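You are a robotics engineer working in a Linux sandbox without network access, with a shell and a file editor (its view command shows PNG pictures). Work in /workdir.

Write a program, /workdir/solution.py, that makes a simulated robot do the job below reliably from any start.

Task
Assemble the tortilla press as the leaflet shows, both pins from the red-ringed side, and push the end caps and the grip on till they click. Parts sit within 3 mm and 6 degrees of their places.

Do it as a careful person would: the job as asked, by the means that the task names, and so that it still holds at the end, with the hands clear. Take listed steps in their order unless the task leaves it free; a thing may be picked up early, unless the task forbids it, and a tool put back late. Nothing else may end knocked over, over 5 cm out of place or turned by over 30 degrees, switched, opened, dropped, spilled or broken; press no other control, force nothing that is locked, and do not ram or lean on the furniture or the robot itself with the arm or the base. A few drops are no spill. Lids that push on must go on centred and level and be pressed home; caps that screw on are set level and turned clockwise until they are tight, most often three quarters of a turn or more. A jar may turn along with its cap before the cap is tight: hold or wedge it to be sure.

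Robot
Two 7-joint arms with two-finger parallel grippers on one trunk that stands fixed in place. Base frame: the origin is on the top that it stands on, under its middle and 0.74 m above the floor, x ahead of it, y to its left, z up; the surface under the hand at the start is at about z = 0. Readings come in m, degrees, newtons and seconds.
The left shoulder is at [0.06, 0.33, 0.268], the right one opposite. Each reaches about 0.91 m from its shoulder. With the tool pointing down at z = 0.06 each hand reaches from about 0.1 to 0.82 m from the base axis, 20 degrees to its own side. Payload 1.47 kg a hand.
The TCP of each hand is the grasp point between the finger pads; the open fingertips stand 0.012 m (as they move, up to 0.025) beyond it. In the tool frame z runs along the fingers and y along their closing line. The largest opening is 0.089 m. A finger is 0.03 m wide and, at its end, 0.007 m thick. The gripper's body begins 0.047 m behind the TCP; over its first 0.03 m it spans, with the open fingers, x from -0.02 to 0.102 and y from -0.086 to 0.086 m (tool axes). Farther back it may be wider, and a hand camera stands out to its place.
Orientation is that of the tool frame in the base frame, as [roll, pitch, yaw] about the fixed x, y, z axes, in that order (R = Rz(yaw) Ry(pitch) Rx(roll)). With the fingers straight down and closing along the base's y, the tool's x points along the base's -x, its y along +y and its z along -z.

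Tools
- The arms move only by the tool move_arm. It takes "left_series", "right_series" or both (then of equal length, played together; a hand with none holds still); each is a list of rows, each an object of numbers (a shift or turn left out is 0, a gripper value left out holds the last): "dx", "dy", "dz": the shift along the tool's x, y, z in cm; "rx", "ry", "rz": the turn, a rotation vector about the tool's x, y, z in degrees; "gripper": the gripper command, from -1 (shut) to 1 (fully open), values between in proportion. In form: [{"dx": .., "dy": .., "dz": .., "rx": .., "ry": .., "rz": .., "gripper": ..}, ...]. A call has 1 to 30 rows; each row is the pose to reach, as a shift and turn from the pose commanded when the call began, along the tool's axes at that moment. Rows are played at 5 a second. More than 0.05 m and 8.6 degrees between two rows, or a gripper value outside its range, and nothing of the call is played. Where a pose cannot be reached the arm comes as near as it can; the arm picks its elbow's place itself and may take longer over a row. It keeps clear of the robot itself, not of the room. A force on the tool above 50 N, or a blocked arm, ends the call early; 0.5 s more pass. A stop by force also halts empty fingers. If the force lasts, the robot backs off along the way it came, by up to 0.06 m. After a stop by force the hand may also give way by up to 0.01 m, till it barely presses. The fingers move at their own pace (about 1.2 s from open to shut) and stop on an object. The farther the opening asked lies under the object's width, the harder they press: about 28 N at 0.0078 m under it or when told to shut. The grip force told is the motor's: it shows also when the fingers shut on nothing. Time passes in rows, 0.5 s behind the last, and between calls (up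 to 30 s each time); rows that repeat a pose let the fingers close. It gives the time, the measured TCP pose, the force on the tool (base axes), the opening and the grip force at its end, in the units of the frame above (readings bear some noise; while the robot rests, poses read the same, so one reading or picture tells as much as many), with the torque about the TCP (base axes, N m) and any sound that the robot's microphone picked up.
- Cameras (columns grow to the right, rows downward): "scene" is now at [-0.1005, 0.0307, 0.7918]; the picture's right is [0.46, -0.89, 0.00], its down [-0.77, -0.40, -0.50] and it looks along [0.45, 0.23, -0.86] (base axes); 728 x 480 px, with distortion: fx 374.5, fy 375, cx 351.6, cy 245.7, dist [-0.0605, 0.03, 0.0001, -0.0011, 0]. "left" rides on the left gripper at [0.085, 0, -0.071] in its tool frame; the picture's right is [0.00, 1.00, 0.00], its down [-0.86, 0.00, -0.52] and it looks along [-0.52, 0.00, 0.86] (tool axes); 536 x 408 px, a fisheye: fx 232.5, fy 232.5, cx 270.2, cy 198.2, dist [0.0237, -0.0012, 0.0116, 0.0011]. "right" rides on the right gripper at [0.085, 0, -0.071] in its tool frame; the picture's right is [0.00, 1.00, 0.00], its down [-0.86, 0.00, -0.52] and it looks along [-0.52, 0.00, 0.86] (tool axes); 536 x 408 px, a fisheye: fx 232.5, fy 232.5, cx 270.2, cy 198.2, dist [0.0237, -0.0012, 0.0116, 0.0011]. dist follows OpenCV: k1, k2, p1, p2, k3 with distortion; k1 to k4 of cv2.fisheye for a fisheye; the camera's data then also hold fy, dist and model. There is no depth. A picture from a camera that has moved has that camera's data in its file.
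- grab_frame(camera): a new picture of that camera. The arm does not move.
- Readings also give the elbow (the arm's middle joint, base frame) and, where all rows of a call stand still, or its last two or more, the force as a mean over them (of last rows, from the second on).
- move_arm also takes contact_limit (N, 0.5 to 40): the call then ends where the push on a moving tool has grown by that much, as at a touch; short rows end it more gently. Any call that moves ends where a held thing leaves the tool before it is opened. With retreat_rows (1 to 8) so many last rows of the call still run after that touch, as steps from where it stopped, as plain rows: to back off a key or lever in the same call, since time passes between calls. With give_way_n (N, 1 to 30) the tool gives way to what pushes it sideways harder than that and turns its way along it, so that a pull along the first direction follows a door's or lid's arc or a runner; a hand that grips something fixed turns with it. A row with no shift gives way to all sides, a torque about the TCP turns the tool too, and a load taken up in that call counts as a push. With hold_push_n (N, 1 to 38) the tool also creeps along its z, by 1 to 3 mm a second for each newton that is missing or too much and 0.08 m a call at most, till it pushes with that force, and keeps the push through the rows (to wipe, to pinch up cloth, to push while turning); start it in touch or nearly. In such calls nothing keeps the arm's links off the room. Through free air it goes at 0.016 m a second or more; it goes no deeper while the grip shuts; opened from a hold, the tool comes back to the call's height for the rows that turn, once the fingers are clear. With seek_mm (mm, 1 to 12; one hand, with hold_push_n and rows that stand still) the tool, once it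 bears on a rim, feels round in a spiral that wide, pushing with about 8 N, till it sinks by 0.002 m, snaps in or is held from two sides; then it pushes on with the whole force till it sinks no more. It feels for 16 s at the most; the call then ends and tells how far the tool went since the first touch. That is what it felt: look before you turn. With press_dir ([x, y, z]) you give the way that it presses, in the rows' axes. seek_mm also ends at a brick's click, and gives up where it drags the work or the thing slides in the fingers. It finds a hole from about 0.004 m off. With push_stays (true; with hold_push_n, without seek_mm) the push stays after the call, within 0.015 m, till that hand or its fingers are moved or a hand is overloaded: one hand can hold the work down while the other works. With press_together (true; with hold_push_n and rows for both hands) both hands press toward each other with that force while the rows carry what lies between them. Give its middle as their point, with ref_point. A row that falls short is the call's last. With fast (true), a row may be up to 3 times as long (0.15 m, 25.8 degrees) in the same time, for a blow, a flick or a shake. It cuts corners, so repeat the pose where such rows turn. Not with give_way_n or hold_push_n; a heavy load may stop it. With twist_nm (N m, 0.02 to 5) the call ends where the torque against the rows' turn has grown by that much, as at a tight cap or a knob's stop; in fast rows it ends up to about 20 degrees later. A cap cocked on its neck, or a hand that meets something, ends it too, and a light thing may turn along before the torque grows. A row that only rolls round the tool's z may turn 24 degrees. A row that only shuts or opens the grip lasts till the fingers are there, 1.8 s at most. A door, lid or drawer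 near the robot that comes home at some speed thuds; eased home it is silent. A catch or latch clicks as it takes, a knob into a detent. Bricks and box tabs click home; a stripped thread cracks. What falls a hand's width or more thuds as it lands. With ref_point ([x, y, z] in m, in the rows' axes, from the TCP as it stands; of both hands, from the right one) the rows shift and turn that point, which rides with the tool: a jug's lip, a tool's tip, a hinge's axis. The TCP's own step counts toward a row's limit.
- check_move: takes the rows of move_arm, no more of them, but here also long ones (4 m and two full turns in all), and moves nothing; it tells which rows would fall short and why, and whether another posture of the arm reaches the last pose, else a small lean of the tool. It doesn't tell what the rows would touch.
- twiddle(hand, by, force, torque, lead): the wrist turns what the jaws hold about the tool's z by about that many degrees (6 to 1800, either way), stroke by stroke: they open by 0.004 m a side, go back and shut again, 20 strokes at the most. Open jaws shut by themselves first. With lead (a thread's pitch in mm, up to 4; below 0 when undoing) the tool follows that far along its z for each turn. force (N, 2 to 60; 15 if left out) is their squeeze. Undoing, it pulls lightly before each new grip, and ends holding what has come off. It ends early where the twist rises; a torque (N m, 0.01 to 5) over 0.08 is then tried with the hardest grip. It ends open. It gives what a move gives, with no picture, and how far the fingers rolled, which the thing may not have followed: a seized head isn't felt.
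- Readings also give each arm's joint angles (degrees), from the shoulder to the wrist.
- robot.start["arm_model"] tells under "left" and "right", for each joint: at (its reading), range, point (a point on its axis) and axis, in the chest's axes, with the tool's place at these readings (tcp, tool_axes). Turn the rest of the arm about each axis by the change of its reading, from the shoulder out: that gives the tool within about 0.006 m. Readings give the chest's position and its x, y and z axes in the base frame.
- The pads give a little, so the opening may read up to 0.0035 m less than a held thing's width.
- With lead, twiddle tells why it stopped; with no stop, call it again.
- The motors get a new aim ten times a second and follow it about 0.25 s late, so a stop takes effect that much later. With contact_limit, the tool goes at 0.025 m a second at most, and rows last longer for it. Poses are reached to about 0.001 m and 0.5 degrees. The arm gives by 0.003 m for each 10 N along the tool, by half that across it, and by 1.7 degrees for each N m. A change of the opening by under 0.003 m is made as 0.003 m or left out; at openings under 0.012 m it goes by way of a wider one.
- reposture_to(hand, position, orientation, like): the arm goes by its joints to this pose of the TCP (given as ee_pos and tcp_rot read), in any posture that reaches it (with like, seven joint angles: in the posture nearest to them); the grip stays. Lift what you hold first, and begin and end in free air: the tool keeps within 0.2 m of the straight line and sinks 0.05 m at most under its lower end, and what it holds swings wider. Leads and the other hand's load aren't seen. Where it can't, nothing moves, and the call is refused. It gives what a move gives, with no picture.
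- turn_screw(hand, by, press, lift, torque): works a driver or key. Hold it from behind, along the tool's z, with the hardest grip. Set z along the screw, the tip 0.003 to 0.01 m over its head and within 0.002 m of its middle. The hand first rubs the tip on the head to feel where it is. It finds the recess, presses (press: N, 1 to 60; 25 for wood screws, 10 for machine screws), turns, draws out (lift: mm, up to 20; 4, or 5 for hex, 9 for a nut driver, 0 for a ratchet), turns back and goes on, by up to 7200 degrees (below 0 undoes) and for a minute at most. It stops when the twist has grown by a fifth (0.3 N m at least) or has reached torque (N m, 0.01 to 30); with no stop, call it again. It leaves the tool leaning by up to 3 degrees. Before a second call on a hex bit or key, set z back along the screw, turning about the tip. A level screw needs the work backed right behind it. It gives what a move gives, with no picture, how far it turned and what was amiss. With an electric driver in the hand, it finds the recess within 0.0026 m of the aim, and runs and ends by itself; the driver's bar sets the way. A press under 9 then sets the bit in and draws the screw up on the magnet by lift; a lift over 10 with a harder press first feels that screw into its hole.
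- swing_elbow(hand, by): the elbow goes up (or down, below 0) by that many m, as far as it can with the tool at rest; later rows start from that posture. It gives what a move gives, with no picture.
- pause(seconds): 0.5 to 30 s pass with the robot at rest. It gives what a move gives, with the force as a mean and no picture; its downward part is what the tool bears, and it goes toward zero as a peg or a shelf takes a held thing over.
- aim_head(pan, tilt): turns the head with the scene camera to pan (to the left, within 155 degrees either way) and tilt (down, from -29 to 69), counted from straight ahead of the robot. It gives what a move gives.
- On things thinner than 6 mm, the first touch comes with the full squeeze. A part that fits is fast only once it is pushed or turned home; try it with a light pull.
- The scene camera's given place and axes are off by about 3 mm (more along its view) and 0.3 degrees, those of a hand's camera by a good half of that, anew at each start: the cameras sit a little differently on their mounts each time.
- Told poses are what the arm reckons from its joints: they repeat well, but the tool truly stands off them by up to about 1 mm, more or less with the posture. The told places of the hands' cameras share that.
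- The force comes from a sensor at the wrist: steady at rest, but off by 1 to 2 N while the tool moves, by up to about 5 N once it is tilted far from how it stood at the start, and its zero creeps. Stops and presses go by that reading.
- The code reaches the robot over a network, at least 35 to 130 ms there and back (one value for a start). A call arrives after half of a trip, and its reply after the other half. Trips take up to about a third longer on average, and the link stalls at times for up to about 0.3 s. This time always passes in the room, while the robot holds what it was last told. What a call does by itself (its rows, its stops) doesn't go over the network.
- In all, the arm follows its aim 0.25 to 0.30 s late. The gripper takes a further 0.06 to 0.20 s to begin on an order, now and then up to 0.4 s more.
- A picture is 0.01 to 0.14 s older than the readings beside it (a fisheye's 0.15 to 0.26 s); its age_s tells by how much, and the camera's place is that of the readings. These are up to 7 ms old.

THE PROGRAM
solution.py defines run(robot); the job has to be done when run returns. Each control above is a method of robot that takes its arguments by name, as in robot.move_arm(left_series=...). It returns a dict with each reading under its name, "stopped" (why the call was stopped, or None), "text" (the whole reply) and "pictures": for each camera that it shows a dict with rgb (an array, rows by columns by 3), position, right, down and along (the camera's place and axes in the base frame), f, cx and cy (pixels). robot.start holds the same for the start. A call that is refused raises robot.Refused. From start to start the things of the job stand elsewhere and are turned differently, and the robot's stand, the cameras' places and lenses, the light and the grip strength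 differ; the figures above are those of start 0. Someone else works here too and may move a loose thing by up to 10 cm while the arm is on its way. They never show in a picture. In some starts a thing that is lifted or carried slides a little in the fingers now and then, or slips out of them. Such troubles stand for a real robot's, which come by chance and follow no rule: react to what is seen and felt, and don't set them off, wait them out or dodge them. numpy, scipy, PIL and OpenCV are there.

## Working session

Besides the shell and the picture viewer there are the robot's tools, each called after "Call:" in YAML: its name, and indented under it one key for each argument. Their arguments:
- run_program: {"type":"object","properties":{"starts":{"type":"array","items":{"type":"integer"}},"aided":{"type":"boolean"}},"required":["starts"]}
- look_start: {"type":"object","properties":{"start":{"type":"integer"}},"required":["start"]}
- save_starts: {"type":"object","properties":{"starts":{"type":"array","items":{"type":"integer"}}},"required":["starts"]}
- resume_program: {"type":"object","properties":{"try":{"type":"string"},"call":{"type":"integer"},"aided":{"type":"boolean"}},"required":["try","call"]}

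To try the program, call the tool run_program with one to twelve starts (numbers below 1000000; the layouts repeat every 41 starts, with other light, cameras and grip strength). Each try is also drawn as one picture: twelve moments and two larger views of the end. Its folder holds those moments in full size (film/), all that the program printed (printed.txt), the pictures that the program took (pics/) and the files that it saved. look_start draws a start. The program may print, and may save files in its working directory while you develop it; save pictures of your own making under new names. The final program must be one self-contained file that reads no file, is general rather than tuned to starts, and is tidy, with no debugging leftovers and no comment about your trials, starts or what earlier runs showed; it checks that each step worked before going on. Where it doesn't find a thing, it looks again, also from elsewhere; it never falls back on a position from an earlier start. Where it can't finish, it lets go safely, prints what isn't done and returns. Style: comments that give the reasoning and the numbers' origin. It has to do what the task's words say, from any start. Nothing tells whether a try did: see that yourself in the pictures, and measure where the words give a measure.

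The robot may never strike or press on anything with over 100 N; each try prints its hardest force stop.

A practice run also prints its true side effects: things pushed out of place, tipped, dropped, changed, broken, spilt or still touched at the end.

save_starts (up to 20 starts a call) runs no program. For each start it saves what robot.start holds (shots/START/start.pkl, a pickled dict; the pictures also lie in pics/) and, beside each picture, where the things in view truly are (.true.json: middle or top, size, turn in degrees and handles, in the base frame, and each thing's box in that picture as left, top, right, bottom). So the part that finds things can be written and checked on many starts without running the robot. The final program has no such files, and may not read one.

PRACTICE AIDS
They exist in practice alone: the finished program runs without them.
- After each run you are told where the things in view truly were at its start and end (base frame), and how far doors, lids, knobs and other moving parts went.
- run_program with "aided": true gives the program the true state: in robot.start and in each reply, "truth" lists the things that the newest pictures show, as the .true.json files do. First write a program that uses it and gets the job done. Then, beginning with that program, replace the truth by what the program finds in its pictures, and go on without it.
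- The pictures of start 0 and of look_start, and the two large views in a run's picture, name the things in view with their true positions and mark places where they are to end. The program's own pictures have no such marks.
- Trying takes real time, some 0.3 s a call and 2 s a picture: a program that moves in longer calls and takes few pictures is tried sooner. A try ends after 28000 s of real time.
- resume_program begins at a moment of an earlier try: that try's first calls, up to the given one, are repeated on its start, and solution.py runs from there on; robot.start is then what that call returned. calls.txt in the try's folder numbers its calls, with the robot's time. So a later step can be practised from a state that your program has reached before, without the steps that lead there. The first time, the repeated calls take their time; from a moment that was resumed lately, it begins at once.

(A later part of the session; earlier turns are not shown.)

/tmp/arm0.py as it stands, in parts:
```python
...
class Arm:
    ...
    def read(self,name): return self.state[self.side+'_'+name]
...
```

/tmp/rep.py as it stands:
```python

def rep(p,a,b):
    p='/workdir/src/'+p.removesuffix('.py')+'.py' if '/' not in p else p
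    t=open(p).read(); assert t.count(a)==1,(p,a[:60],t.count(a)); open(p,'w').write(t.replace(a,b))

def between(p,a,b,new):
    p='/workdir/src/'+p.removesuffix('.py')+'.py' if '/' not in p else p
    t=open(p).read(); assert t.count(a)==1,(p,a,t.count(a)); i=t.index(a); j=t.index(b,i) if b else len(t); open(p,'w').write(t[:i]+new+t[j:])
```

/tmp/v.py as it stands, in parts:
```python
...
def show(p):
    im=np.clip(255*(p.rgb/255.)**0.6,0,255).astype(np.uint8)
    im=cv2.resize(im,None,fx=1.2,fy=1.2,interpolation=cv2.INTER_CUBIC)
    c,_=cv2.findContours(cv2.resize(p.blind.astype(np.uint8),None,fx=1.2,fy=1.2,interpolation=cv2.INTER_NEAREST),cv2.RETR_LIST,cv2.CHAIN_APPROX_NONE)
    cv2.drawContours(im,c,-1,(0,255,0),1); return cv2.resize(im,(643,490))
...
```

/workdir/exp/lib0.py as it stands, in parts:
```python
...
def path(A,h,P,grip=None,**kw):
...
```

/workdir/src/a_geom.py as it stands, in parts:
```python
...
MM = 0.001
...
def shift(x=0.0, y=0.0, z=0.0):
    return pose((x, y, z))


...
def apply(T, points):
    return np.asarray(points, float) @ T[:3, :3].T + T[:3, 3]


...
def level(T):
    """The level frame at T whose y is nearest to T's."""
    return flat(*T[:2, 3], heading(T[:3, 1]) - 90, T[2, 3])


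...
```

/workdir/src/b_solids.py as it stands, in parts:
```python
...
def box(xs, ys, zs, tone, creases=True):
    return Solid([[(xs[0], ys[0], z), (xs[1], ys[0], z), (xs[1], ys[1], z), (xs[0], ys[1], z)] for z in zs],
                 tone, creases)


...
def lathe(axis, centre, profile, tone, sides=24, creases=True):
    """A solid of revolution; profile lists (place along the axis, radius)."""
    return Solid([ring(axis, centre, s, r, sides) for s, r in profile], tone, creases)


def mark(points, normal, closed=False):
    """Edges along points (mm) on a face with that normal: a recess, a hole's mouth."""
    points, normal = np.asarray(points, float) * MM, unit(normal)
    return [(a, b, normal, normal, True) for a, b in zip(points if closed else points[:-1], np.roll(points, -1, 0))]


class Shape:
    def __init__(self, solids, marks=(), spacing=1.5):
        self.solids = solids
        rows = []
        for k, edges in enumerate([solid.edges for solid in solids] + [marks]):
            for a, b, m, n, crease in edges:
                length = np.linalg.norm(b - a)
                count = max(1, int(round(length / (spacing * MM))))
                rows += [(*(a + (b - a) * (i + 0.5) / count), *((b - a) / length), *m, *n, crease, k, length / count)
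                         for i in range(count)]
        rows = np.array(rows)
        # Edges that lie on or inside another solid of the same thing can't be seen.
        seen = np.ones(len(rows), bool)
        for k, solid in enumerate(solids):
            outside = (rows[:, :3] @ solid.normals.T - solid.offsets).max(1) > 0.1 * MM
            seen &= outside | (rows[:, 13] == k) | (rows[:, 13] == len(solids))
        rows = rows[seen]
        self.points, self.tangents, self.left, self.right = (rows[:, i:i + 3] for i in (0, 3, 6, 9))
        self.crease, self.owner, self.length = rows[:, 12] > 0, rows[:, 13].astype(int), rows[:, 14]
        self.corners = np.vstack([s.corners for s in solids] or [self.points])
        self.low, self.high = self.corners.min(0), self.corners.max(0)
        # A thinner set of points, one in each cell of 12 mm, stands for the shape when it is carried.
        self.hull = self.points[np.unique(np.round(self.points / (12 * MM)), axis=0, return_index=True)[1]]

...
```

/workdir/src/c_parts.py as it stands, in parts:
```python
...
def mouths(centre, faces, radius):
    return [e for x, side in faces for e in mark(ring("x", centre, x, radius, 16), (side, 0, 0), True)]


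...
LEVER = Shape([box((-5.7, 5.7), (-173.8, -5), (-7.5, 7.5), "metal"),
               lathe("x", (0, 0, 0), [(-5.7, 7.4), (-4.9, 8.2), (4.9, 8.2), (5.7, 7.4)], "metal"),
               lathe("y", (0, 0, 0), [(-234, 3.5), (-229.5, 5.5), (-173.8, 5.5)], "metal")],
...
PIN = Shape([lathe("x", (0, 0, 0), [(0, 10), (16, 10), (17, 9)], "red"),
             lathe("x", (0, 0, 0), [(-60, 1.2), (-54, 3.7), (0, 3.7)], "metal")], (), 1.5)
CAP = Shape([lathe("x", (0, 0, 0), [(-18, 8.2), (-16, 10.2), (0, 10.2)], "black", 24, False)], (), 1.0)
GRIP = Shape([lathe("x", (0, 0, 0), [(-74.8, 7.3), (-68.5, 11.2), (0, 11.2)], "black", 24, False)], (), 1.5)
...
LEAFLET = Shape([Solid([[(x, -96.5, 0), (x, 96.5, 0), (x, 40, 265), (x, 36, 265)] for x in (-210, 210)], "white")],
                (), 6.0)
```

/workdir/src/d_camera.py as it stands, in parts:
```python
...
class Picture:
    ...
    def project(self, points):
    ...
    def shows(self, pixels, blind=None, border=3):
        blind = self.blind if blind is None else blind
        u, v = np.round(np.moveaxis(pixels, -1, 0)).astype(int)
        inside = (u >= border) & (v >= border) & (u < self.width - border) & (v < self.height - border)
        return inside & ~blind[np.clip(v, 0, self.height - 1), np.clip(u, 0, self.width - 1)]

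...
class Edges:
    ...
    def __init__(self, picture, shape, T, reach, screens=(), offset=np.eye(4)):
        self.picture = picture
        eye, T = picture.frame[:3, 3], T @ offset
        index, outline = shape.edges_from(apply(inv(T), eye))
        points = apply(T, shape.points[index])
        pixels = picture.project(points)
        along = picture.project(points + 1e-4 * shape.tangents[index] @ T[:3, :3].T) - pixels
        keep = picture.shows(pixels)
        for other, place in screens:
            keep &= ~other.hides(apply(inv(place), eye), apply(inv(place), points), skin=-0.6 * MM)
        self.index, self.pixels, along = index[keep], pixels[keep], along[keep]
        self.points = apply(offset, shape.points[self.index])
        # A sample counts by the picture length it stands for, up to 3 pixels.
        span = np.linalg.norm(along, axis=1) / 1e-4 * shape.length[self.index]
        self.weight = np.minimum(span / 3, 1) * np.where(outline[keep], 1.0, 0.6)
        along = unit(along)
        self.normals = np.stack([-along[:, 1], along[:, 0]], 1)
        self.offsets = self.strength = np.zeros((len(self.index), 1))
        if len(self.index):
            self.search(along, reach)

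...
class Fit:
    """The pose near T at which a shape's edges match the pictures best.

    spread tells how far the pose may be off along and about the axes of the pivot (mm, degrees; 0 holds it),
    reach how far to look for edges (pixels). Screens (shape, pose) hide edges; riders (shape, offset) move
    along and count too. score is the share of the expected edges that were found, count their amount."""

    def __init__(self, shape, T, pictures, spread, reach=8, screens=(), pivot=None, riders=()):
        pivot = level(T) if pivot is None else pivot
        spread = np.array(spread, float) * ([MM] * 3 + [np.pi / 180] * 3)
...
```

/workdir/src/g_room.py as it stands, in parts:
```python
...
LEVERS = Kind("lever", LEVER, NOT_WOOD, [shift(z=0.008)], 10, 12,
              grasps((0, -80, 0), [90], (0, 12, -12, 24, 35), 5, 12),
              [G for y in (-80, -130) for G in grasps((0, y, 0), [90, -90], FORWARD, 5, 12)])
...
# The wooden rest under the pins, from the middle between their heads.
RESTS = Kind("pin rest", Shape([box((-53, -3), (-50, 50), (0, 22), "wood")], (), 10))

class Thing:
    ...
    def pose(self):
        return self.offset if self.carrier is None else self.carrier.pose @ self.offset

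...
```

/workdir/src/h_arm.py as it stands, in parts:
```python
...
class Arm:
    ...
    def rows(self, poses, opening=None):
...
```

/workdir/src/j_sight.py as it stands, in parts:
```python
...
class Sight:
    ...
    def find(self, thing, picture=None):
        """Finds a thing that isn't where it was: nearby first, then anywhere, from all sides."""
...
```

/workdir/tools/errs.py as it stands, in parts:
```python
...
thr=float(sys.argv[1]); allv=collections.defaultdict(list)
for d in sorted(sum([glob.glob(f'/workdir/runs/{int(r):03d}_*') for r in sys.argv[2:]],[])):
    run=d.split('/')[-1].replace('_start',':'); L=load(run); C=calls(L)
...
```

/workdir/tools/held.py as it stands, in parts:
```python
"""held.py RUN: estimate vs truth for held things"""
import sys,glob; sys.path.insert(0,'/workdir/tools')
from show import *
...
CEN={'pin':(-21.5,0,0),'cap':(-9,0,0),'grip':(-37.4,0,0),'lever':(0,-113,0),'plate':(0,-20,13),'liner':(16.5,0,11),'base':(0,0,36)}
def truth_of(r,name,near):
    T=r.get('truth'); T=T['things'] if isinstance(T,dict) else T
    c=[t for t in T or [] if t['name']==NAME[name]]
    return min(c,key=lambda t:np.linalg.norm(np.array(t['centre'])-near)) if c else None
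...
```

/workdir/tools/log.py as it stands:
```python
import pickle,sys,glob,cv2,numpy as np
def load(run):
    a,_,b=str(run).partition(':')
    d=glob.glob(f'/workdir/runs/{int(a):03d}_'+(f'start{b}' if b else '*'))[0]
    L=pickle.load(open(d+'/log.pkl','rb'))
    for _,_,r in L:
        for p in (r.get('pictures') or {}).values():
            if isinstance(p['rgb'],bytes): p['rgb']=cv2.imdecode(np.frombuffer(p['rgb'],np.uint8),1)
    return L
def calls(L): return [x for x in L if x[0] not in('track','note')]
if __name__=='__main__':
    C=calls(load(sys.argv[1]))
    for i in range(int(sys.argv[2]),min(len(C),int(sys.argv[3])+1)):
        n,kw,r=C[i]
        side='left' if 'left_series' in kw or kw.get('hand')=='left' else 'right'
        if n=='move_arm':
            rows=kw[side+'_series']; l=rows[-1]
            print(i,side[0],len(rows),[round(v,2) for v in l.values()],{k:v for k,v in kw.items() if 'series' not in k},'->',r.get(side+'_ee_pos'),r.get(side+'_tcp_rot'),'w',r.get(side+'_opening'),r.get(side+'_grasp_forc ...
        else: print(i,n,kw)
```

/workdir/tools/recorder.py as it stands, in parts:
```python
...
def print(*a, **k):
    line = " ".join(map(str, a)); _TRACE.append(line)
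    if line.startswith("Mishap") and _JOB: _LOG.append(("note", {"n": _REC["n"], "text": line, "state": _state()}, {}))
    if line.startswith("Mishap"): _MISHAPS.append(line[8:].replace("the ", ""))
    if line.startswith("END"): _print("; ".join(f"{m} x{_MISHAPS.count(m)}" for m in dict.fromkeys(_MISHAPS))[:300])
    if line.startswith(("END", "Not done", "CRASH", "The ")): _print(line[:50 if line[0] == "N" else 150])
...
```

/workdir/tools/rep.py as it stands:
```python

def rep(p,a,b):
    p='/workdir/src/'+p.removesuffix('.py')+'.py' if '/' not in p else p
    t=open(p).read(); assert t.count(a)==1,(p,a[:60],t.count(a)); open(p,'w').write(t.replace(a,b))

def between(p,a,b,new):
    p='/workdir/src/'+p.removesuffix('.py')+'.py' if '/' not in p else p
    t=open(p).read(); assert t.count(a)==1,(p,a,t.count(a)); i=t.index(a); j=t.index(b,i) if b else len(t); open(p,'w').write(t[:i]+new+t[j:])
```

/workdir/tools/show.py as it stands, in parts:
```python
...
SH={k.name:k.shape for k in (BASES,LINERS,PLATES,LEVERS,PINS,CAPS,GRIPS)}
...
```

View /tmp/show.png

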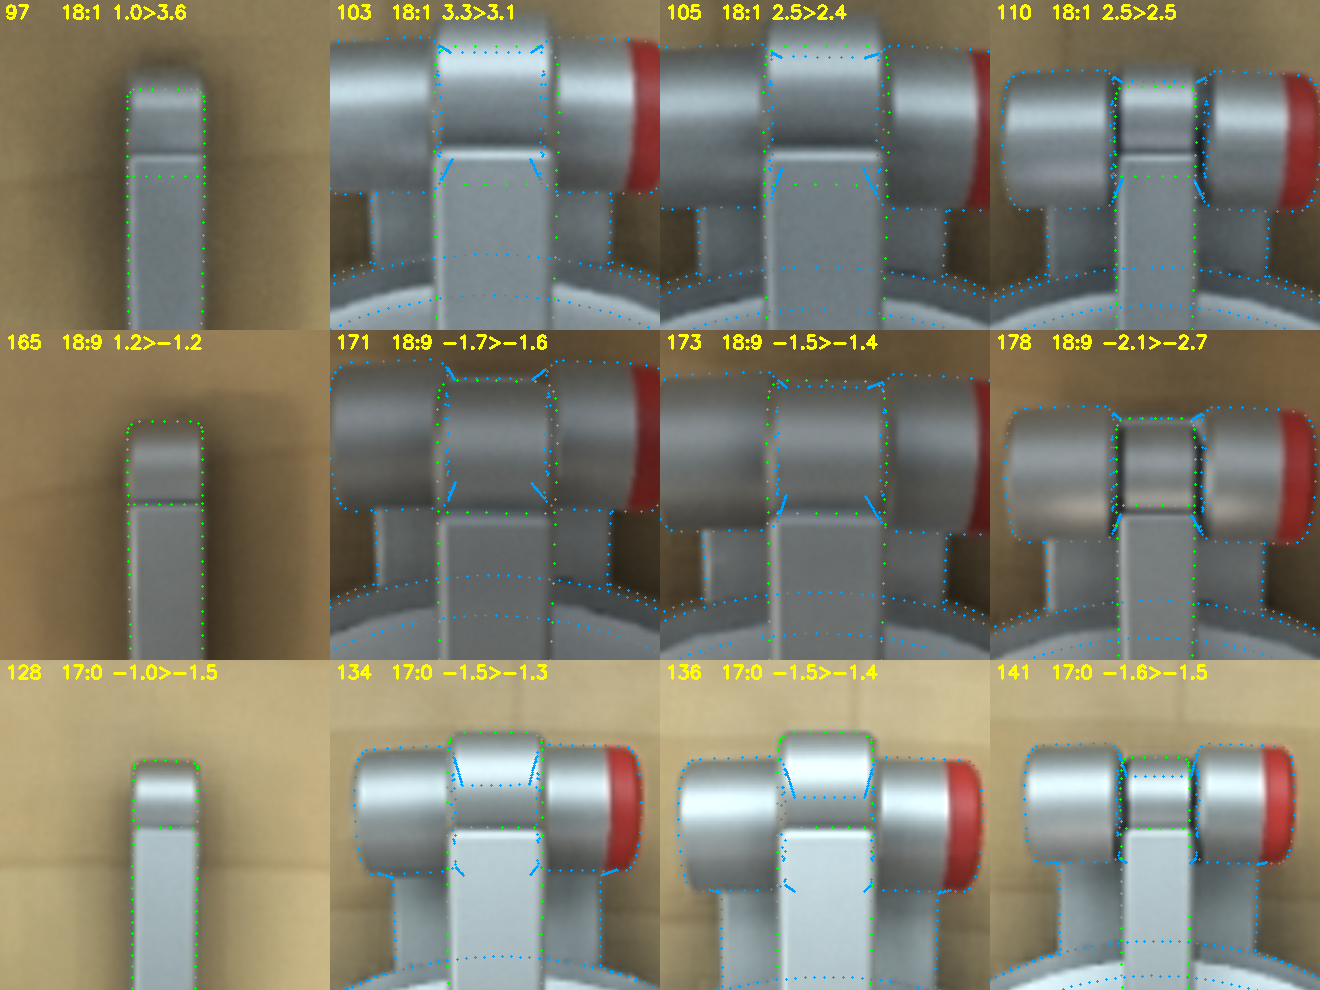

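```bash
cd /workdir && export OMP_NUM_THREADS=1 OPENBLAS_NUM_THREADS=1 && cat > /tmp/e.py <<'E'
exec(open('/tmp/rep.py').read())
rep('b_solids','''        self.crease, self.owner, self.length = rows[:, 12] > 0, rows[:, 13].astype(int), rows[:, 14]
''','''        self.crease, self.owner, self.length = rows[:, 12] > 0, rows[:, 13].astype(int), rows[:, 14]
        # On bright round steel the highlight has a stronger border than the outline, which misleads.
        self.trust = np.array([0.3 if solid.tone == "bright" else 1 for solid in solids] + [1])[self.owner]
''')
rep('d_camera','np.where(outline[keep], 1.0, 0.6)','np.where(outline[keep], 1.0, 0.6) * shape.trust[self.index]')
rep('c_parts','(5.7, 7.4)], "metal")','(5.7, 7.4)], "bright")')
rep('c_parts','(0, 3.7)], "metal")','(0, 3.7)], "bright")')
E
python3 /tmp/e.py; cat > tools/refit.py <<'E'
"""Logged tracks with their pictures, for fitting again."""
import sys; sys.path.insert(0,'/workdir/tools')
from held import *
SH['leaflet']=LEAFLET; SH['pin rest']=RESTS.shape
def entries(runs,name,held=None):
    for d in sorted(sum([glob.glob(f'/workdir/runs/{int(r):03d}_*') for r in runs],[])):
        run=d.split('/')[-1].replace('_start',':'); L=load(run); C=calls(L)
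        for x in L:
            t=x[1]
            if x[0]=='track' and t['name']==name and held in(None,t['held']):
                pic=Picture(list(C[t['n']][2]['pictures'].values())[-1],t['frame'])
                pic.blind=np.unpackbits(t['blind'])[:pic.height*pic.width].reshape(pic.height,-1)>0
                c=np.array(CEN[name])*MM; tr=truth_of(C[t['n']][2],name,apply(t['after'],c))
                t['run']=run; t['truth']=tr; t['reply']=C[t['n']][2]; t['same']=[y[1] for y in L if y[0]=='track' and y[1]['n']==t['n']]
                t['err']=lambda T,tr=tr,c=c:(np.array(tr['centre'])-apply(T,c))@T[:3,:3]*1000
                if tr: yield t,pic,[(SH[n],T) for n,T in t['screens']]
E
cat > /tmp/t.py <<'E'
import sys; sys.path.insert(0,'/workdir/tools')
from refit import *
def lever(step,w):
    return Shape([box((-5.7, 5.7), (-173.8, step), (-7.5, 7.5), "metal"),
               lathe("x", (0, 0, 0), [(-5.7, 7.4), (-4.9, 8.2), (4.9, 8.2), (5.7, 7.4)], "bright"),
               lathe("y", (0, 0, 0), [(-234, 3.5), (-229.5, 5.5), (-173.8, 5.5)], "metal")],
              mouths((0, 0, 0), ((5.7, 1), (-5.7, -1)), 5)+w*mark([(-5,step,7.5),(5,step,7.5)],(0,0,1)), 2.0)
shapes=[lever(-5,0),lever(-5,2)]; out=[]
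for t,pic,screens in entries((17,18),'lever'):
    T=t['after']; e=t['err'](T)
    if not t['ok'] or not pic.shows(pic.project(apply(T,(0,-0.005,0.0075)))) or pic.frame[:3,0]@T[:3,0]<0.7 and pic.frame[:3,0]@T[:3,0]>-0.7: continue
    T=T@shift(0,e[1]*MM,0); row=[e[1]]
    for s in shapes:
        row+=[t['err'](Fit(s,T@shift(0,d*MM,0),[pic],(1.5,2,0.3,0,0,1),6,screens,level(T@pose(LEVERS.middle))).pose)[1] for d in(-2,2)]
    b=[y for y in t['same'] if y['name']=='base']
    eb=((np.array(truth_of(t['reply'],'base',b[0]['after'][:3,3])['centre'])-b[0]['after'][:3,3])@T[:3,1]*1000) if b else np.nan
    print(t['run'],t['n'],'H'*t['held'],np.round(row,1),'base %.1f'%eb); out.append(row+[eb])
out=np.array(out); print(out.mean(0).round(2),out.std(0).round(2)); r=out[np.isfinite(out[:,-1])]; r=r-r[:,-1:]; print(r.mean(0).round(2),r.std(0).round(2))
E
python3 /tmp/t.py | tail -42
```

```text
017:5 101 H [-0.7  0.5 -0.6 -0.4 -0.5] base 0.0
017:5 106  [-1.3  0.  -1.5 -0.  -0.2] base 0.1
017:5 187  [1.1 1.4 0.9 1.4 1.2] base 0.4
017:7 107  [-0.3  2.2 -0.5  2.2 -0.5] base nan
017:7 114 H [-0.2  2.2 -1.1  2.2 -1.1] base -0.1
017:7 116 H [-0.9  1.7 -1.3  1.7 -1.3] base -0.1
017:7 121  [-0.7  2.  -1.   2.2 -1.1] base -0.6
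018:1 97  [3.6 0.4 0.1 0.4 0.1] base nan
018:1 103 H [ 3.1 -0.2 -0.3 -0.2 -0.3] base -0.3
018:1 105 H [ 2.4  0.3 -0.8  0.2 -0.8] base -0.3
018:1 110  [ 2.5 -0.6 -0.8 -0.5 -0.7] base -0.5
018:1 442  [ 1.2 -0.9 -1.4 -1.  -1.3] base 3.6
018:2 96  [-0.7 -0.4 -0.9 -0.4 -0.5] base nan
018:2 103 H [-0.8  0.3 -0.9 -0.8 -0.9] base 0.2
018:2 105 H [-0.4  0.7 -0.5 -0.3 -0.4] base 0.0
018:2 110  [-1.6 -0.3 -1.8 -0.3 -0.4] base -0.3
018:2 197  [-0.7 -0.3 -0.7 -0.4 -0.6] base -1.0
018:3 126  [-0.5 -0.2 -0.7 -0.2 -0.4] base nan
018:3 133 H [-1.6 -0.4 -0.5 -0.4 -0.5] base -0.2
018:3 135 H [-2.2  0.1 -1.  -0.8 -0.9] base -0.4
018:3 140  [-1.5 -0.7 -1.8 -0.6 -1.7] base -0.1
018:6 139  [ 1.8 -0.1 -0.4 -0.2 -0.4] base nan
018:6 147 H [ 1.   0.1 -1.2 -1.  -1.1] base -0.8
018:6 149 H [ 1.4 -0.6 -0.7 -0.6 -0.7] base -1.2
018:6 154  [-1.3 -1.3 -1.5 -1.3 -1.4] base -1.2
018:6 235  [-0.3  0.3 -0.4  0.1 -0.2] base -0.1
018:7 175  [-0.2  0.1 -0.3  0.  -0.1] base nan
018:7 182 H [-0.3  0.6 -0.8 -0.7 -0.7] base -0.9
018:7 184 H [-0.3 -0.2 -0.4 -0.3 -0.3] base -0.6
018:7 189  [-1.2 -1.  -1.2 -1.  -1.1] base -0.6
018:8 100  [-1.2 -0.8 -2.1 -0.8 -0.9] base nan
018:8 110  [-1.8 -1.2 -1.5 -1.4 -1.5] base nan
018:8 116 H [-1.2  0.4 -0.9 -0.7 -0.8] base -0.1
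018:8 118 H [-0.7  0.7 -0.6 -0.5 -0.5] base -0.5
018:8 123  [-1.9 -0.4 -2.1 -0.5 -0.6] base -0.5
018:8 289  [-0.   0.5 -0.1  0.5  0.2] base -1.0
018:9 165  [-1.2 -0.9 -1.2 -0.9 -1.1] base nan
018:9 171 H [-1.6 -0.2 -1.5 -0.3 -1.4] base -0.5
018:9 173 H [-1.4 -0.1 -1.3 -1.2 -1.3] base -1.0
018:9 178  [-2.7 -1.2 -2.5 -1.2 -2.4] base -1.1
[-0.45 -0.07 -0.95 -0.29 -0.76   nan] [1.38 0.88 0.62 0.9  0.59  nan]
[-0.14  0.36 -0.6   0.08 -0.42  0.  ] [1.38 1.13 0.99 1.15 0.96 0.  ]
```

```bash
cd /workdir && export OMP_NUM_THREADS=1 OPENBLAS_NUM_THREADS=1 && awk '/#277 t=/{c=1} /#289 t=/{c=0} c' runs/018_start1/trace.txt | cut -c1-150; python3 - <<'E'
import sys; sys.path.insert(0,'/workdir/tools')
from refit import *
ims=[]
for t,pic,screens in entries((18,),'grip'):
    if t['run']=='018:1' and t['n']==281:
        im=pic.rgb.copy(); im[pic.blind]=im[pic.blind]//2+np.array([0,0,100],np.uint8)
        for u in pic.project(apply(t['after'],GRIP.points)): cv2.circle(im,(int(u[0]),int(u[1])),0,(0,255,0))
        ims+=[pic.rgb,im]
cv2.imwrite('/tmp/show.png',np.hstack(ims)[...,::-1])
E
python3 tools/log.py 18:1 278 281 j | cut -c1-260
```

```text
#277 t=409.8 pick grip left lean 24 at (69.6 222.5 11.0 | 0.0 0.0 62.1)
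   swing {'hand': 'left', 'by': 0.06625646638520022} [84.3, -34.2, 22.6, 171.0, 6.2, 64.6, -20.8]
   #281 track grip None 0.00 n=0 d=(0.0 0.0 0.0 | 0.0 0.0 0.0)
#281 t=418.8 find grip
   #281 search grip MISSING
   #283 search grip(70.1 222.0 11.0 | 0.0 0.0 63.2)
#283 t=420.6 inspect grip
   #286 search grip(68.3 223.2 11.0 | 0.0 0.0 62.8)
   hole 0.73759204
278 r 14 [-33.16, -16.35, -9.2, -0.23, -0.22, 14.76] {} -> [0.2449, -0.1449, 0.1612] [-180.0, 0.0, 105.5] w 0.0887 0.1 F [-0.2, -0.1, 0.1] 413.5   [-100.6, 46.1, 146.5, 160.7, -26.6, 62.8, -37.9]
279 l 16 [12.47, 31.33, 7.81, 9.48, -22.73, 44.59, -0.19] {} -> [0.046, 0.1845, 0.0811] [-179.9, 24.0, -117.7] w 0.0357 0.0 F [-0.1, 1.3, 0.1] 417.4   [55.4, -50.3, 57.4, 169.3, 31.5, 73.0, -43.0]
280 swing_elbow {'hand': 'left', 'by': 0.06625646638520022}
281 grab_frame {'camera': 'left'}
```

View /tmp/show.png

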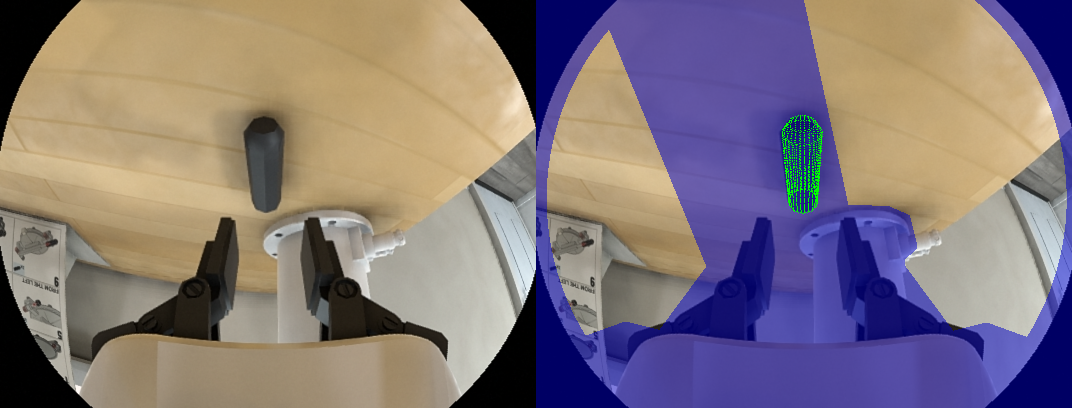

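```bash
cd /workdir && export OMP_NUM_THREADS=1 OPENBLAS_NUM_THREADS=1 && python3 tools/log.py 18:9 70 81 j | cut -c1-250; python3 - <<'E'
import sys; sys.path.insert(0,'/workdir/tools')
from held import *
C=calls(load('18:9'))
for n in range(69,83):
    T=C[n][2].get('truth'); T=T['things'] if isinstance(T,dict) else T
    print(n,[(t['name'][-5:],t['centre'],t['yaw']) for t in T or [] if 'lever' in t['name'] or 'leaf' in t['name']])
E
grep -B9 -A3 "base is nowhere" runs/018_start7/trace.txt | cut -c1-170;  grep -B9 "didn't close" runs/018_start7/trace.txt | cut -c1-170; grep -B3 "didn't get" runs/018_start7/trace.txt | cut -c1-250
```

```text
70 l 26 [11.87, 0.05, -0.78, 0.23, -0.2, -179.53, 0.39] {} -> [0.3895, -0.2392, 0.1114] [-179.9, -0.3, -173.4] w 0.0615 0.1 F [-0.3, -0.5, 0.0] 122.8   [31.3, 54.0, 47.6, 70.8, -38.8, 71.2, -94.8]
71 grab_frame {'camera': 'left'}
72 l 17 [-0.01, -0.09, 7.49, -0.03, -0.28, 0.2] {'contact_limit': 6} -> [0.3901, -0.2405, 0.036] [-180.0, -0.2, -173.4] w 0.0615 0.0 F [0.0, -0.3, -0.2] 127.0   [32.4, 59.7, 44.0, 72.8, -41.7, 63.6, -93.3]
73 l 1 [0.0, 0.0, 0.0, 0.0, 0.0, 0.0, -1.0] {} -> [0.3901, -0.24, 0.0362] [-180.0, -0.2, -173.5] w 0.0447 24.6 F [-0.2, 0.4, -0.1] 128.9   [32.4, 59.6, 44.0, 72.8, -41.7, 63.7, -93.4]
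74 l 1 [0.0, 0.0, 0.0, 0.0, 0.0, 0.0] {} -> [0.3901, -0.24, 0.0362] [-180.0, -0.2, -173.5] w 0.0447 24.7 F [-0.4, 0.6, 0.0] 129.7   [32.4, 59.7, 44.0, 72.8, -41.7, 63.7, -93.4]
75 l 30 [8.09, 24.91, 0.0, 0.0, 0.0, -74.08] {} -> [0.2794, -0.0061, 0.0369] [-179.9, -0.9, -99.7] w 0.0447 25.0 F [-2.4, -8.0, 1.4] 136.3   [7.1, 12.9, 47.4, 143.3, -18.9, 28.5, -29.3]
76 l 30 [-5.47, -13.47, -0.0, 0.0, -0.0, 62.38] {} -> [0.4238, 0.0297, 0.035] [180.0, 0.2, -161.0] w 0.0465 23.6 F [1.8, -1.2, -0.1] 143.0   [-3.9, 26.3, 43.3, 126.9, -30.5, 37.2, -99.7]
77 l 4 [0.32, -3.08, -0.0, 0.0, -0.0, 11.7] {} -> [0.4302, 0.0, 0.0348] [179.8, 0.3, -172.6] w 0.0468 25.2 F [2.2, -0.8, 0.1] 144.4   [-1.0, 31.0, 43.9, 121.0, -33.7, 40.7, -107.3]
78 l 1 [0.0, 0.0, 0.0, 0.0, 0.0, 0.0, 0.39] {} -> [0.4294, -0.0007, 0.036] [-179.9, -0.2, -173.7] w 0.0615 0.1 F [0.0, -0.6, -0.3] 145.6   [-1.6, 31.1, 44.5, 121.0, -33.3, 40.8, -108.7]
79 l 5 [0.0, 0.0, -7.5, 0.0, 0.0, 0.0] {} -> [0.4294, -0.0004, 0.1107] [-179.9, -0.1, -173.7] w 0.0615 0.1 F [-0.1, -0.7, -0.5] 147.2   [-8.3, 21.9, 53.0, 119.7, -23.0, 49.0, -115.5]
80 l 13 [10.21, -0.08, -2.92, 0.0, 0.0, -83.61, 1.0] {} -> [0.3279, -0.0125, 0.1402] [-180.0, 0.2, -89.8] w 0.0885 0.1 F [-0.2, -0.5, 0.2] 150.5   [0.7, 0.6, 51.3, 132.0, -0.7, 47.8, -37.3]
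81 grab_frame {'camera': 'left'}
69 [('lever', [0.275, 0.12, 0.008], -93.0), (' grip', [0.251, 0.183, 0.011], -59.0), ('aflet', [0.549, -0.241, 0.133], -94.0)]
70 [('lever', [0.275, 0.12, 0.008], -93.0), (' grip', [0.251, 0.183, 0.011], -59.0), ('aflet', [0.549, -0.241, 0.133], -94.0)]
71 [('lever', [0.275, 0.12, 0.008], -93.0), (' grip', [0.251, 0.183, 0.011], -59.0), ('aflet', [0.549, -0.241, 0.133], -94.0)]
72 [('lever', [0.275, 0.12, 0.008], -93.0), (' grip', [0.251, 0.183, 0.011], -59.0), ('aflet', [0.549, -0.241, 0.133], -94.0)]
73 [('lever', [0.275, 0.12, 0.008], -93.0), (' grip', [0.251, 0.183, 0.011], -59.0), ('aflet', [0.549, -0.241, 0.133], -94.0)]
74 [('lever', [0.275, 0.12, 0.008], -93.0), (' grip', [0.251, 0.183, 0.011], -59.0), ('aflet', [0.549, -0.241, 0.133], -94.0)]
75 [('lever', [0.275, 0.12, 0.008], -93.0), (' grip', [0.251, 0.183, 0.011], -59.0), ('aflet', [0.549, -0.241, 0.133], -94.0)]
76 [('lever', [0.286, 0.161, 0.008], -100.0), (' grip', [0.235, 0.22, 0.012], 118.0), ('aflet', [0.549, -0.241, 0.133], -94.0)]
77 [('lever', [0.286, 0.161, 0.008], -100.0), (' grip', [0.235, 0.22, 0.012], 118.0), ('aflet', [0.549, -0.241, 0.133], -94.0)]
78 [('lever', [0.286, 0.161, 0.008], -100.0), (' grip', [0.235, 0.22, 0.012], 118.0), ('aflet', [0.549, -0.241, 0.133], -94.0)]
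79 [('lever', [0.286, 0.161, 0.008], -100.0), (' grip', [0.235, 0.22, 0.012], 118.0), ('aflet', [0.549, -0.241, 0.133], -94.0)]
80 [('lever', [0.286, 0.161, 0.008], -100.0), (' grip', [0.235, 0.22, 0.012], 118.0), ('aflet', [0.549, -0.241, 0.133], -94.0)]
81 [('lever', [0.286, 0.161, 0.008], -100.0), (' grip', [0.235, 0.22, 0.012], 118.0), ('aflet', [0.549, -0.241, 0.133], -94.0)]
82 [('lever', [0.286, 0.161, 0.008], -100.0), (' grip', [0.235, 0.22, 0.012], 118.0), ('aflet', [0.549, -0.241, 0.133], -94.0)]
   #39 track plate held True 0.90/0.89 n=285 d=(-0.2 0.1 -1.1 | 0.1 0.0 0.0)
   #39 track base True 0.61/0.61/0.61/0.62 n=99 d=(-0.1 0.3 0.0 | 0.0 0.0 0.1)
   #40 t=68.2 l lim=5 F=[-0.2, 0.3, -4.8] w=0.016 
   #41 track plate held True 0.90/0.90 n=283 d=(-0.1 0.0 -0.0 | -0.0 0.0 -0.1)
   #41 track base False 0.47/0.50/0.54/0.50 n=93 d=(0.0 0.0 0.0 | 0.0 0.0 0.0)
#41 t=68.2 find base
   #41 search base MISSING
   #43 search base MISSING
   #49 search base MISSING
Mishap: the base is nowhere to be seen
#49 t=76.6 recover 
#50 t=79.2 lay left
   #52 track plate held True 0.90/0.90 n=293 d=(0.1 -0.0 0.0 | 0.2 0.0 -0.1)
   #113 track pin True 0.81/0.84 n=43 d=(-1.1 -0.0 -0.2 | 0.0 0.0 -0.0)
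   seated pin True (-1.1 -0.0 -0.2 | 0.0 0.0 -0.0)
   seated pin True (-1.1 -0.0 -0.2 | 0.0 0.0 -0.0)
#113 t=211.1 inspect cap
   #115 search cap(115.9 -28.1 10.0 | 0.0 0.0 -52.6)
   hole 0.76083106
#118 t=221.5 pick cap left lean 12 at (116.5 -27.6 10.0 | 0.0 0.0 -52.9)
   #120 track cap True 0.99/0.99 n=36 d=(1.2 0.6 0.0 | 0.0 0.0 0.6)
   #121 t=226.8 l lim=6 F=[-0.5, -0.4, 0.2] w=0.0349 
Mishap: the fingers didn't close on the cap
   hole 0.652892
#245 t=432.5 pick grip left lean 12 at (200.7 544.9 11.0 | 0.0 0.0 -13.2)
   #246 t=433.9 l lim=None F=[-0.1, -0.3, -0.2] w=0.0368 left hand out of reach, approached as far as the arm can=row 2 (row 2: joint 1, 2 at its end (1 is at the shoulder); short by 0.005 m and 2.0 degrees)
Mishap: the left hand didn't get where it should
```

```bash
cd /workdir && export OMP_NUM_THREADS=1 OPENBLAS_NUM_THREADS=1 && head -3 runs/018_start9/trace.txt | cut -c1-500; python3 - <<'E'
import sys; sys.path.insert(0,'/workdir/tools')
from held import *
C=calls(load('18:9'))
n,kw,r=C[76]; r0=C[75][2]
T0=pose(r0['left_ee_pos'],Rotation.from_euler('xyz',r0['left_tcp_rot'],True).as_matrix())
for row in kw['left_series'][::2]: print(apply(T0,np.array([row['dx'],row['dy'],row['dz']])/100).round(3)[:2],round(row['rz']),end='; ')
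print()
for n in range(74,79):
    T=C[n][2].get('truth'); T=T['things'] if isinstance(T,dict) else T
    print(n,[(t['name'][-5:],t['centre'],t['yaw']) for t in T or [] if 'base' in t['name']])
E
python3 tools/log.py 18:7 119 124 | cut -c1-200; python3 tools/log.py 18:7 236 251 j | cut -c1-250 | grep -v grab
```

```text
   #8 search base(285.8 -250.6 0.0 | 0.0 0.0 -83.3); liner(340.3 -468.7 0.0 | 0.0 0.0 -179.1); plate(214.8 -32.6 0.0 | 0.0 0.0 -89.8); lever(452.8 -285.4 8.0 | 0.0 0.0 176.2); grip(285.7 199.6 11.0 | 0.0 0.0 31.5); pin(404.2 -661.6 10.0 | 0.0 -6.6 -66.4); pin(461.2 -645.7 19.5 | 0.0 0.0 -68.0); cap(238.2 -667.0 10.0 | 0.0 0.0 -91.7); cap(176.2 -610.1 10.0 | 0.0 0.0 -63.3)
#8 t=11.2 inspect base
   #10 search base(276.8 -252.2 0.0 | 0.0 0.0 -83.9)
[0.281 0.003] 0; [0.284 0.023] 0; [0.288 0.042] 0; [0.291 0.061] 0; [0.294 0.08 ] 0; [0.297 0.099] 0; [0.301 0.119] 0; [0.312 0.126] 4; [0.332 0.12 ] 12; [0.351 0.111] 19; [0.368 0.1  ] 27; [0.384 0.086] 35; [0.397 0.071] 43; [0.409 0.053] 51; [0.418 0.035] 58; 
74 [(' base', [0.278, -0.253, 0.036], -84.0)]
75 [(' base', [0.26, -0.119, 0.036], -10.0)]
76 [(' base', [0.315, -0.015, 0.036], -67.0)]
77 [(' base', [0.315, -0.024, 0.036], -78.0)]
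78 [(' base', [0.315, -0.024, 0.036], -78.0)]
119 l 7 [-0.13, -8.45, -0.86, -4.14, -11.61, -36.89, -0.22] {} -> [0.1143, -0.0189, 0.0799] [179.6, 12.3, 36.9] w 0.0349 0.2 F [-0.5, -0.4, -0.2] 223.7   
120 grab_frame {'camera': 'left'}
121 l 12 [1.01, 0.05, 4.89, 0.13, 0.26, -0.83] {'contact_limit': 6} -> [0.1142, -0.0197, 0.0301] [-179.7, 11.8, 37.6] w 0.0349 0.0 F [-0.5, -0.4, 0.2] 226.8   
122 l 1 [0.0, 0.0, 0.0, 0.0, 0.0, 0.0, -1.0] {} -> [0.1142, -0.0198, 0.0303] [-179.7, 11.8, 37.6] w 0.0182 25.6 F [-0.1, -0.3, 0.7] 228.2   
123 l 1 [0.0, 0.0, 0.0, 0.0, 0.0, 0.0] {} -> [0.1142, -0.0197, 0.0303] [-179.7, 11.8, 37.6] w 0.0182 25.7 F [-0.2, -0.6, 0.9] 229.1   
124 l 1 [0.0, 0.0, 0.0, 0.0, 0.0, 0.0, -0.21] {} -> [0.1142, -0.0197, 0.0302] [-179.7, 11.8, 37.6] w 0.0349 0.1 F [0.0, -0.2, -0.1] 230.3   
236 l 2 [0.0, -0.15, 0.0, 0.0, 0.0, 0.0] {} -> [0.3859, 0.1641, 0.0671] [179.9, 0.0, 11.6] w 0.0813 25.8 F [0.3, -0.8, 2.3] 411.0   [-122.3, 2.5, 149.0, 150.0, -2.3, 32.0, 40.3]
237 l 1 [0.0, 0.0, 0.0, 0.0, 0.0, 0.0, 1.0] {} -> [0.3859, 0.164, 0.066] [179.9, 0.0, 11.6] w 0.089 0.0 F [-0.1, -0.1, -0.1] 412.2   [-122.2, 2.3, 149.0, 150.0, -2.1, 31.8, 40.1]
238 l 4 [0.0, 0.0, -5.0, 0.0, 0.0, 0.0] {} -> [0.3852, 0.1646, 0.1156] [179.9, -0.1, 11.6] w 0.089 0.1 F [-0.2, 0.1, -0.1] 413.6   [-121.7, 11.4, 148.3, 147.7, -8.8, 42.2, 45.2]
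239 l 28 [-6.09, -40.9, 2.63, 0.0, -0.0, 161.44, 1.0] {} -> [0.2729, 0.5372, 0.0909] [-179.6, 0.2, -166.1] w 0.089 0.0 F [-0.2, 0.0, -0.2] 419.3   [-175.3, 30.5, 126.1, 160.2, -35.0, 44.6, 175.3]
240 l 30 [6.15, 10.25, -0.02, -0.44, -0.5, -135.87, 1.0] {} -> [0.1885, 0.622, 0.0909] [-179.8, 0.0, -30.4] w 0.089 0.0 F [-0.6, -0.2, 0.1] 425.9   [-166.8, 72.8, 102.9, 151.5, -70.7, 80.7, -45.3]
241 l 9 [-3.35, -0.04, 0.02, -0.05, 0.08, 59.77, 1.0] {} -> [0.1595, 0.6384, 0.0901] [-179.9, 0.2, -90.3] w 0.089 0.0 F [-0.3, -0.1, 0.0] 428.4   [-169.7, 80.4, 102.7, 150.1, -74.4, 87.8, -109.2]
243 l 10 [9.36, -4.14, 1.99, -0.14, 0.19, -60.29, 1.0] {} -> [0.2007, 0.5447, 0.0703] [179.5, 0.1, -30.1] w 0.089 0.1 F [-0.2, 0.0, 0.2] 431.4   [-170.0, 73.3, 104.5, 163.6, -71.1, 78.4, -36.3]
244 swing_elbow {'hand': 'left', 'by': 0.19072767552793934}
246 l 4 [-5.19, 1.65, -1.0, 2.19, 12.04, -16.76, -0.19] {} -> [0.171, 0.5538, 0.0765] [179.9, -7.1, -19.7] w 0.0368 0.1 F [-0.1, -0.3, -0.2] 433.9   [-175.6, 117.7, 101.4, 163.7, -83.1, 113.9, -31.8]
247 l 4 [0.54, 0.01, -4.32, 0.0, 0.0, 0.0] {} -> [0.1709, 0.5535, 0.1206] [179.8, -6.9, -19.7] w 0.0368 0.0 F [-0.4, 0.1, 0.2] 435.3   [-173.1, 104.2, 112.6, 160.9, -69.2, 105.0, -30.5]
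248 l 3 [-2.38, 0.4, 3.94, 0.5, -7.09, -6.53, -0.19] {} -> [0.1522, 0.5557, 0.0786] [-180.0, 0.3, -13.5] w 0.0368 0.0 F [0.0, 0.1, 0.1] 436.5   [-175.1, 105.1, 104.7, 164.4, -80.1, 108.8, -24.6]
249 swing_elbow {'hand': 'left', 'by': 0.3431949807286857}
251 l 13 [0.01, 0.01, 5.06, -0.07, 0.34, -0.5] {'contact_limit': 6} -> [0.1532, 0.5567, 0.0558] [179.8, -0.1, -13.1] w 0.0365 0.0 F [-0.4, -0.1, -0.2] 439.5   [-175.7, 117.8, 97.8, 165.3, -89.9, 118.7, -25.4]
```

```bash
cd /workdir && export OMP_NUM_THREADS=1 OPENBLAS_NUM_THREADS=1 && cat > tools/joints.py <<'E'
import sys; sys.path.insert(0,'/workdir/tools')
from log import *
for d in sorted(sum([glob.glob(f'/workdir/runs/{int(r):03d}_*') for r in sys.argv[1:]],[])):
    run=d.split('/')[-1].replace('_start',':'); L=pickle.load(open(d+'/log.pkl','rb')); C=calls(L); out=[]
    for s in('left','right'):
        J=np.array([c[2][s+'_joint angles'] for c in C if s+'_joint angles' in c[2]]); E=np.array([c[2][s+'_elbow'][2] for c in C if s+'_elbow' in c[2]])
        out.append(f"{s[0]} J1 {J[:,0].min():.0f}..{J[:,0].max():.0f} flipped {np.mean(np.abs(J[:,2])>100):.2f} elbow {E.min():.2f}")
    bad=[(i,str(v)[str(v).find(':')+1:][:22]) for i,c in enumerate(C) for k,v in c[2].items() if 'reach' in k and v]
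    lf=[(i,t['centre']) for i,c in enumerate(C) for t in ((c[2].get('truth') or {}).get('things',[]) if isinstance(c[2].get('truth'),dict) else c[2].get('truth') or []) if t['name']=='leaflet']
    mv=[(a[0],b[0],np.round(np.subtract(b[1],a[1])[:2],3).tolist()) for a,b in zip(lf,lf[1:]) if np.abs(np.subtract(a[1],b[1])).max()>0.002]
    print(run,' | '.join(out),'swings',sum(c[0]=='swing_elbow' for c in C),bad[:3],mv[:3] or '')
E
python3 tools/joints.py 16 17 18
```

```text
016:0 l J1 -79..23 flipped 0.00 elbow 0.44 | r J1 20..74 flipped 0.00 elbow 0.39 swings 0 [] 
016:10 l J1 -86..79 flipped 0.00 elbow 0.43 | r J1 -6..66 flipped 0.00 elbow 0.43 swings 2 [] 
016:22 l J1 -26..47 flipped 0.00 elbow 0.40 | r J1 -75..64 flipped 0.00 elbow 0.39 swings 2 [] 
017:0 l J1 -79..36 flipped 0.00 elbow 0.47 | r J1 23..82 flipped 0.00 elbow 0.42 swings 0 [] 
017:1 l J1 27..27 flipped 0.00 elbow 0.56 | r J1 -67..-67 flipped 0.00 elbow 0.56 swings 0 [] 
017:2 l J1 2..74 flipped 0.00 elbow 0.45 | r J1 -74..26 flipped 0.00 elbow 0.49 swings 0 [(80, ' the arm would meet th'), (91, ' the arm would meet th'), (95, ' the arm would meet th')] 
017:3 l J1 4..49 flipped 0.00 elbow 0.35 | r J1 -87..50 flipped 0.00 elbow 0.44 swings 1 [] 
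017:4 l J1 -87..60 flipped 0.00 elbow 0.46 | r J1 10..25 flipped 0.00 elbow 0.54 swings 1 [] 
017:5 l J1 -5..66 flipped 0.09 elbow 0.26 | r J1 -169..33 flipped 0.06 elbow 0.44 swings 2 [] 
017:6 l J1 35..53 flipped 0.00 elbow 0.53 | r J1 -152..118 flipped 0.00 elbow 0.33 swings 4 [(15, ' the arm would meet th'), (20, ' the arm would meet th')] 
017:7 l J1 -76..45 flipped 0.00 elbow 0.46 | r J1 6..66 flipped 0.00 elbow 0.50 swings 0 [(133, ' the arm would meet th'), (139, ' the arm would meet th'), (146, ' the arm would meet th')] 
018:1 l J1 -13..113 flipped 0.00 elbow 0.37 | r J1 -165..-29 flipped 0.86 elbow 0.37 swings 4 [] 
018:2 l J1 2..86 flipped 0.00 elbow 0.44 | r J1 -74..20 flipped 0.00 elbow 0.49 swings 0 [] [(101, 102, [-0.002, -0.081])]
018:3 l J1 -10..61 flipped 0.00 elbow 0.35 | r J1 -95..63 flipped 0.00 elbow 0.45 swings 1 [] 
018:4 l J1 -87..59 flipped 0.00 elbow 0.46 | r J1 4..54 flipped 0.00 elbow 0.42 swings 1 [] 
018:6 l J1 -5..72 flipped 0.00 elbow 0.39 | r J1 -87..38 flipped 0.00 elbow 0.43 swings 1 [] 
018:7 l J1 -176..42 flipped 0.22 elbow 0.14 | r J1 -1..60 flipped 0.00 elbow 0.51 swings 5 [(239, ' joint 1, 7 at its end'), (244, 'row 1'), (246, ' joint 1, 2 at its end')] 
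018:8 l J1 -28..52 flipped 0.00 elbow 0.39 | r J1 -123..39 flipped 0.09 elbow 0.35 swings 1 [] 
018:9 l J1 -32..60 flipped 0.00 elbow 0.38 | r J1 -87..57 flipped 0.00 elbow 0.45 swings 2 [] [(106, 107, [0.003, 0.071])]
```

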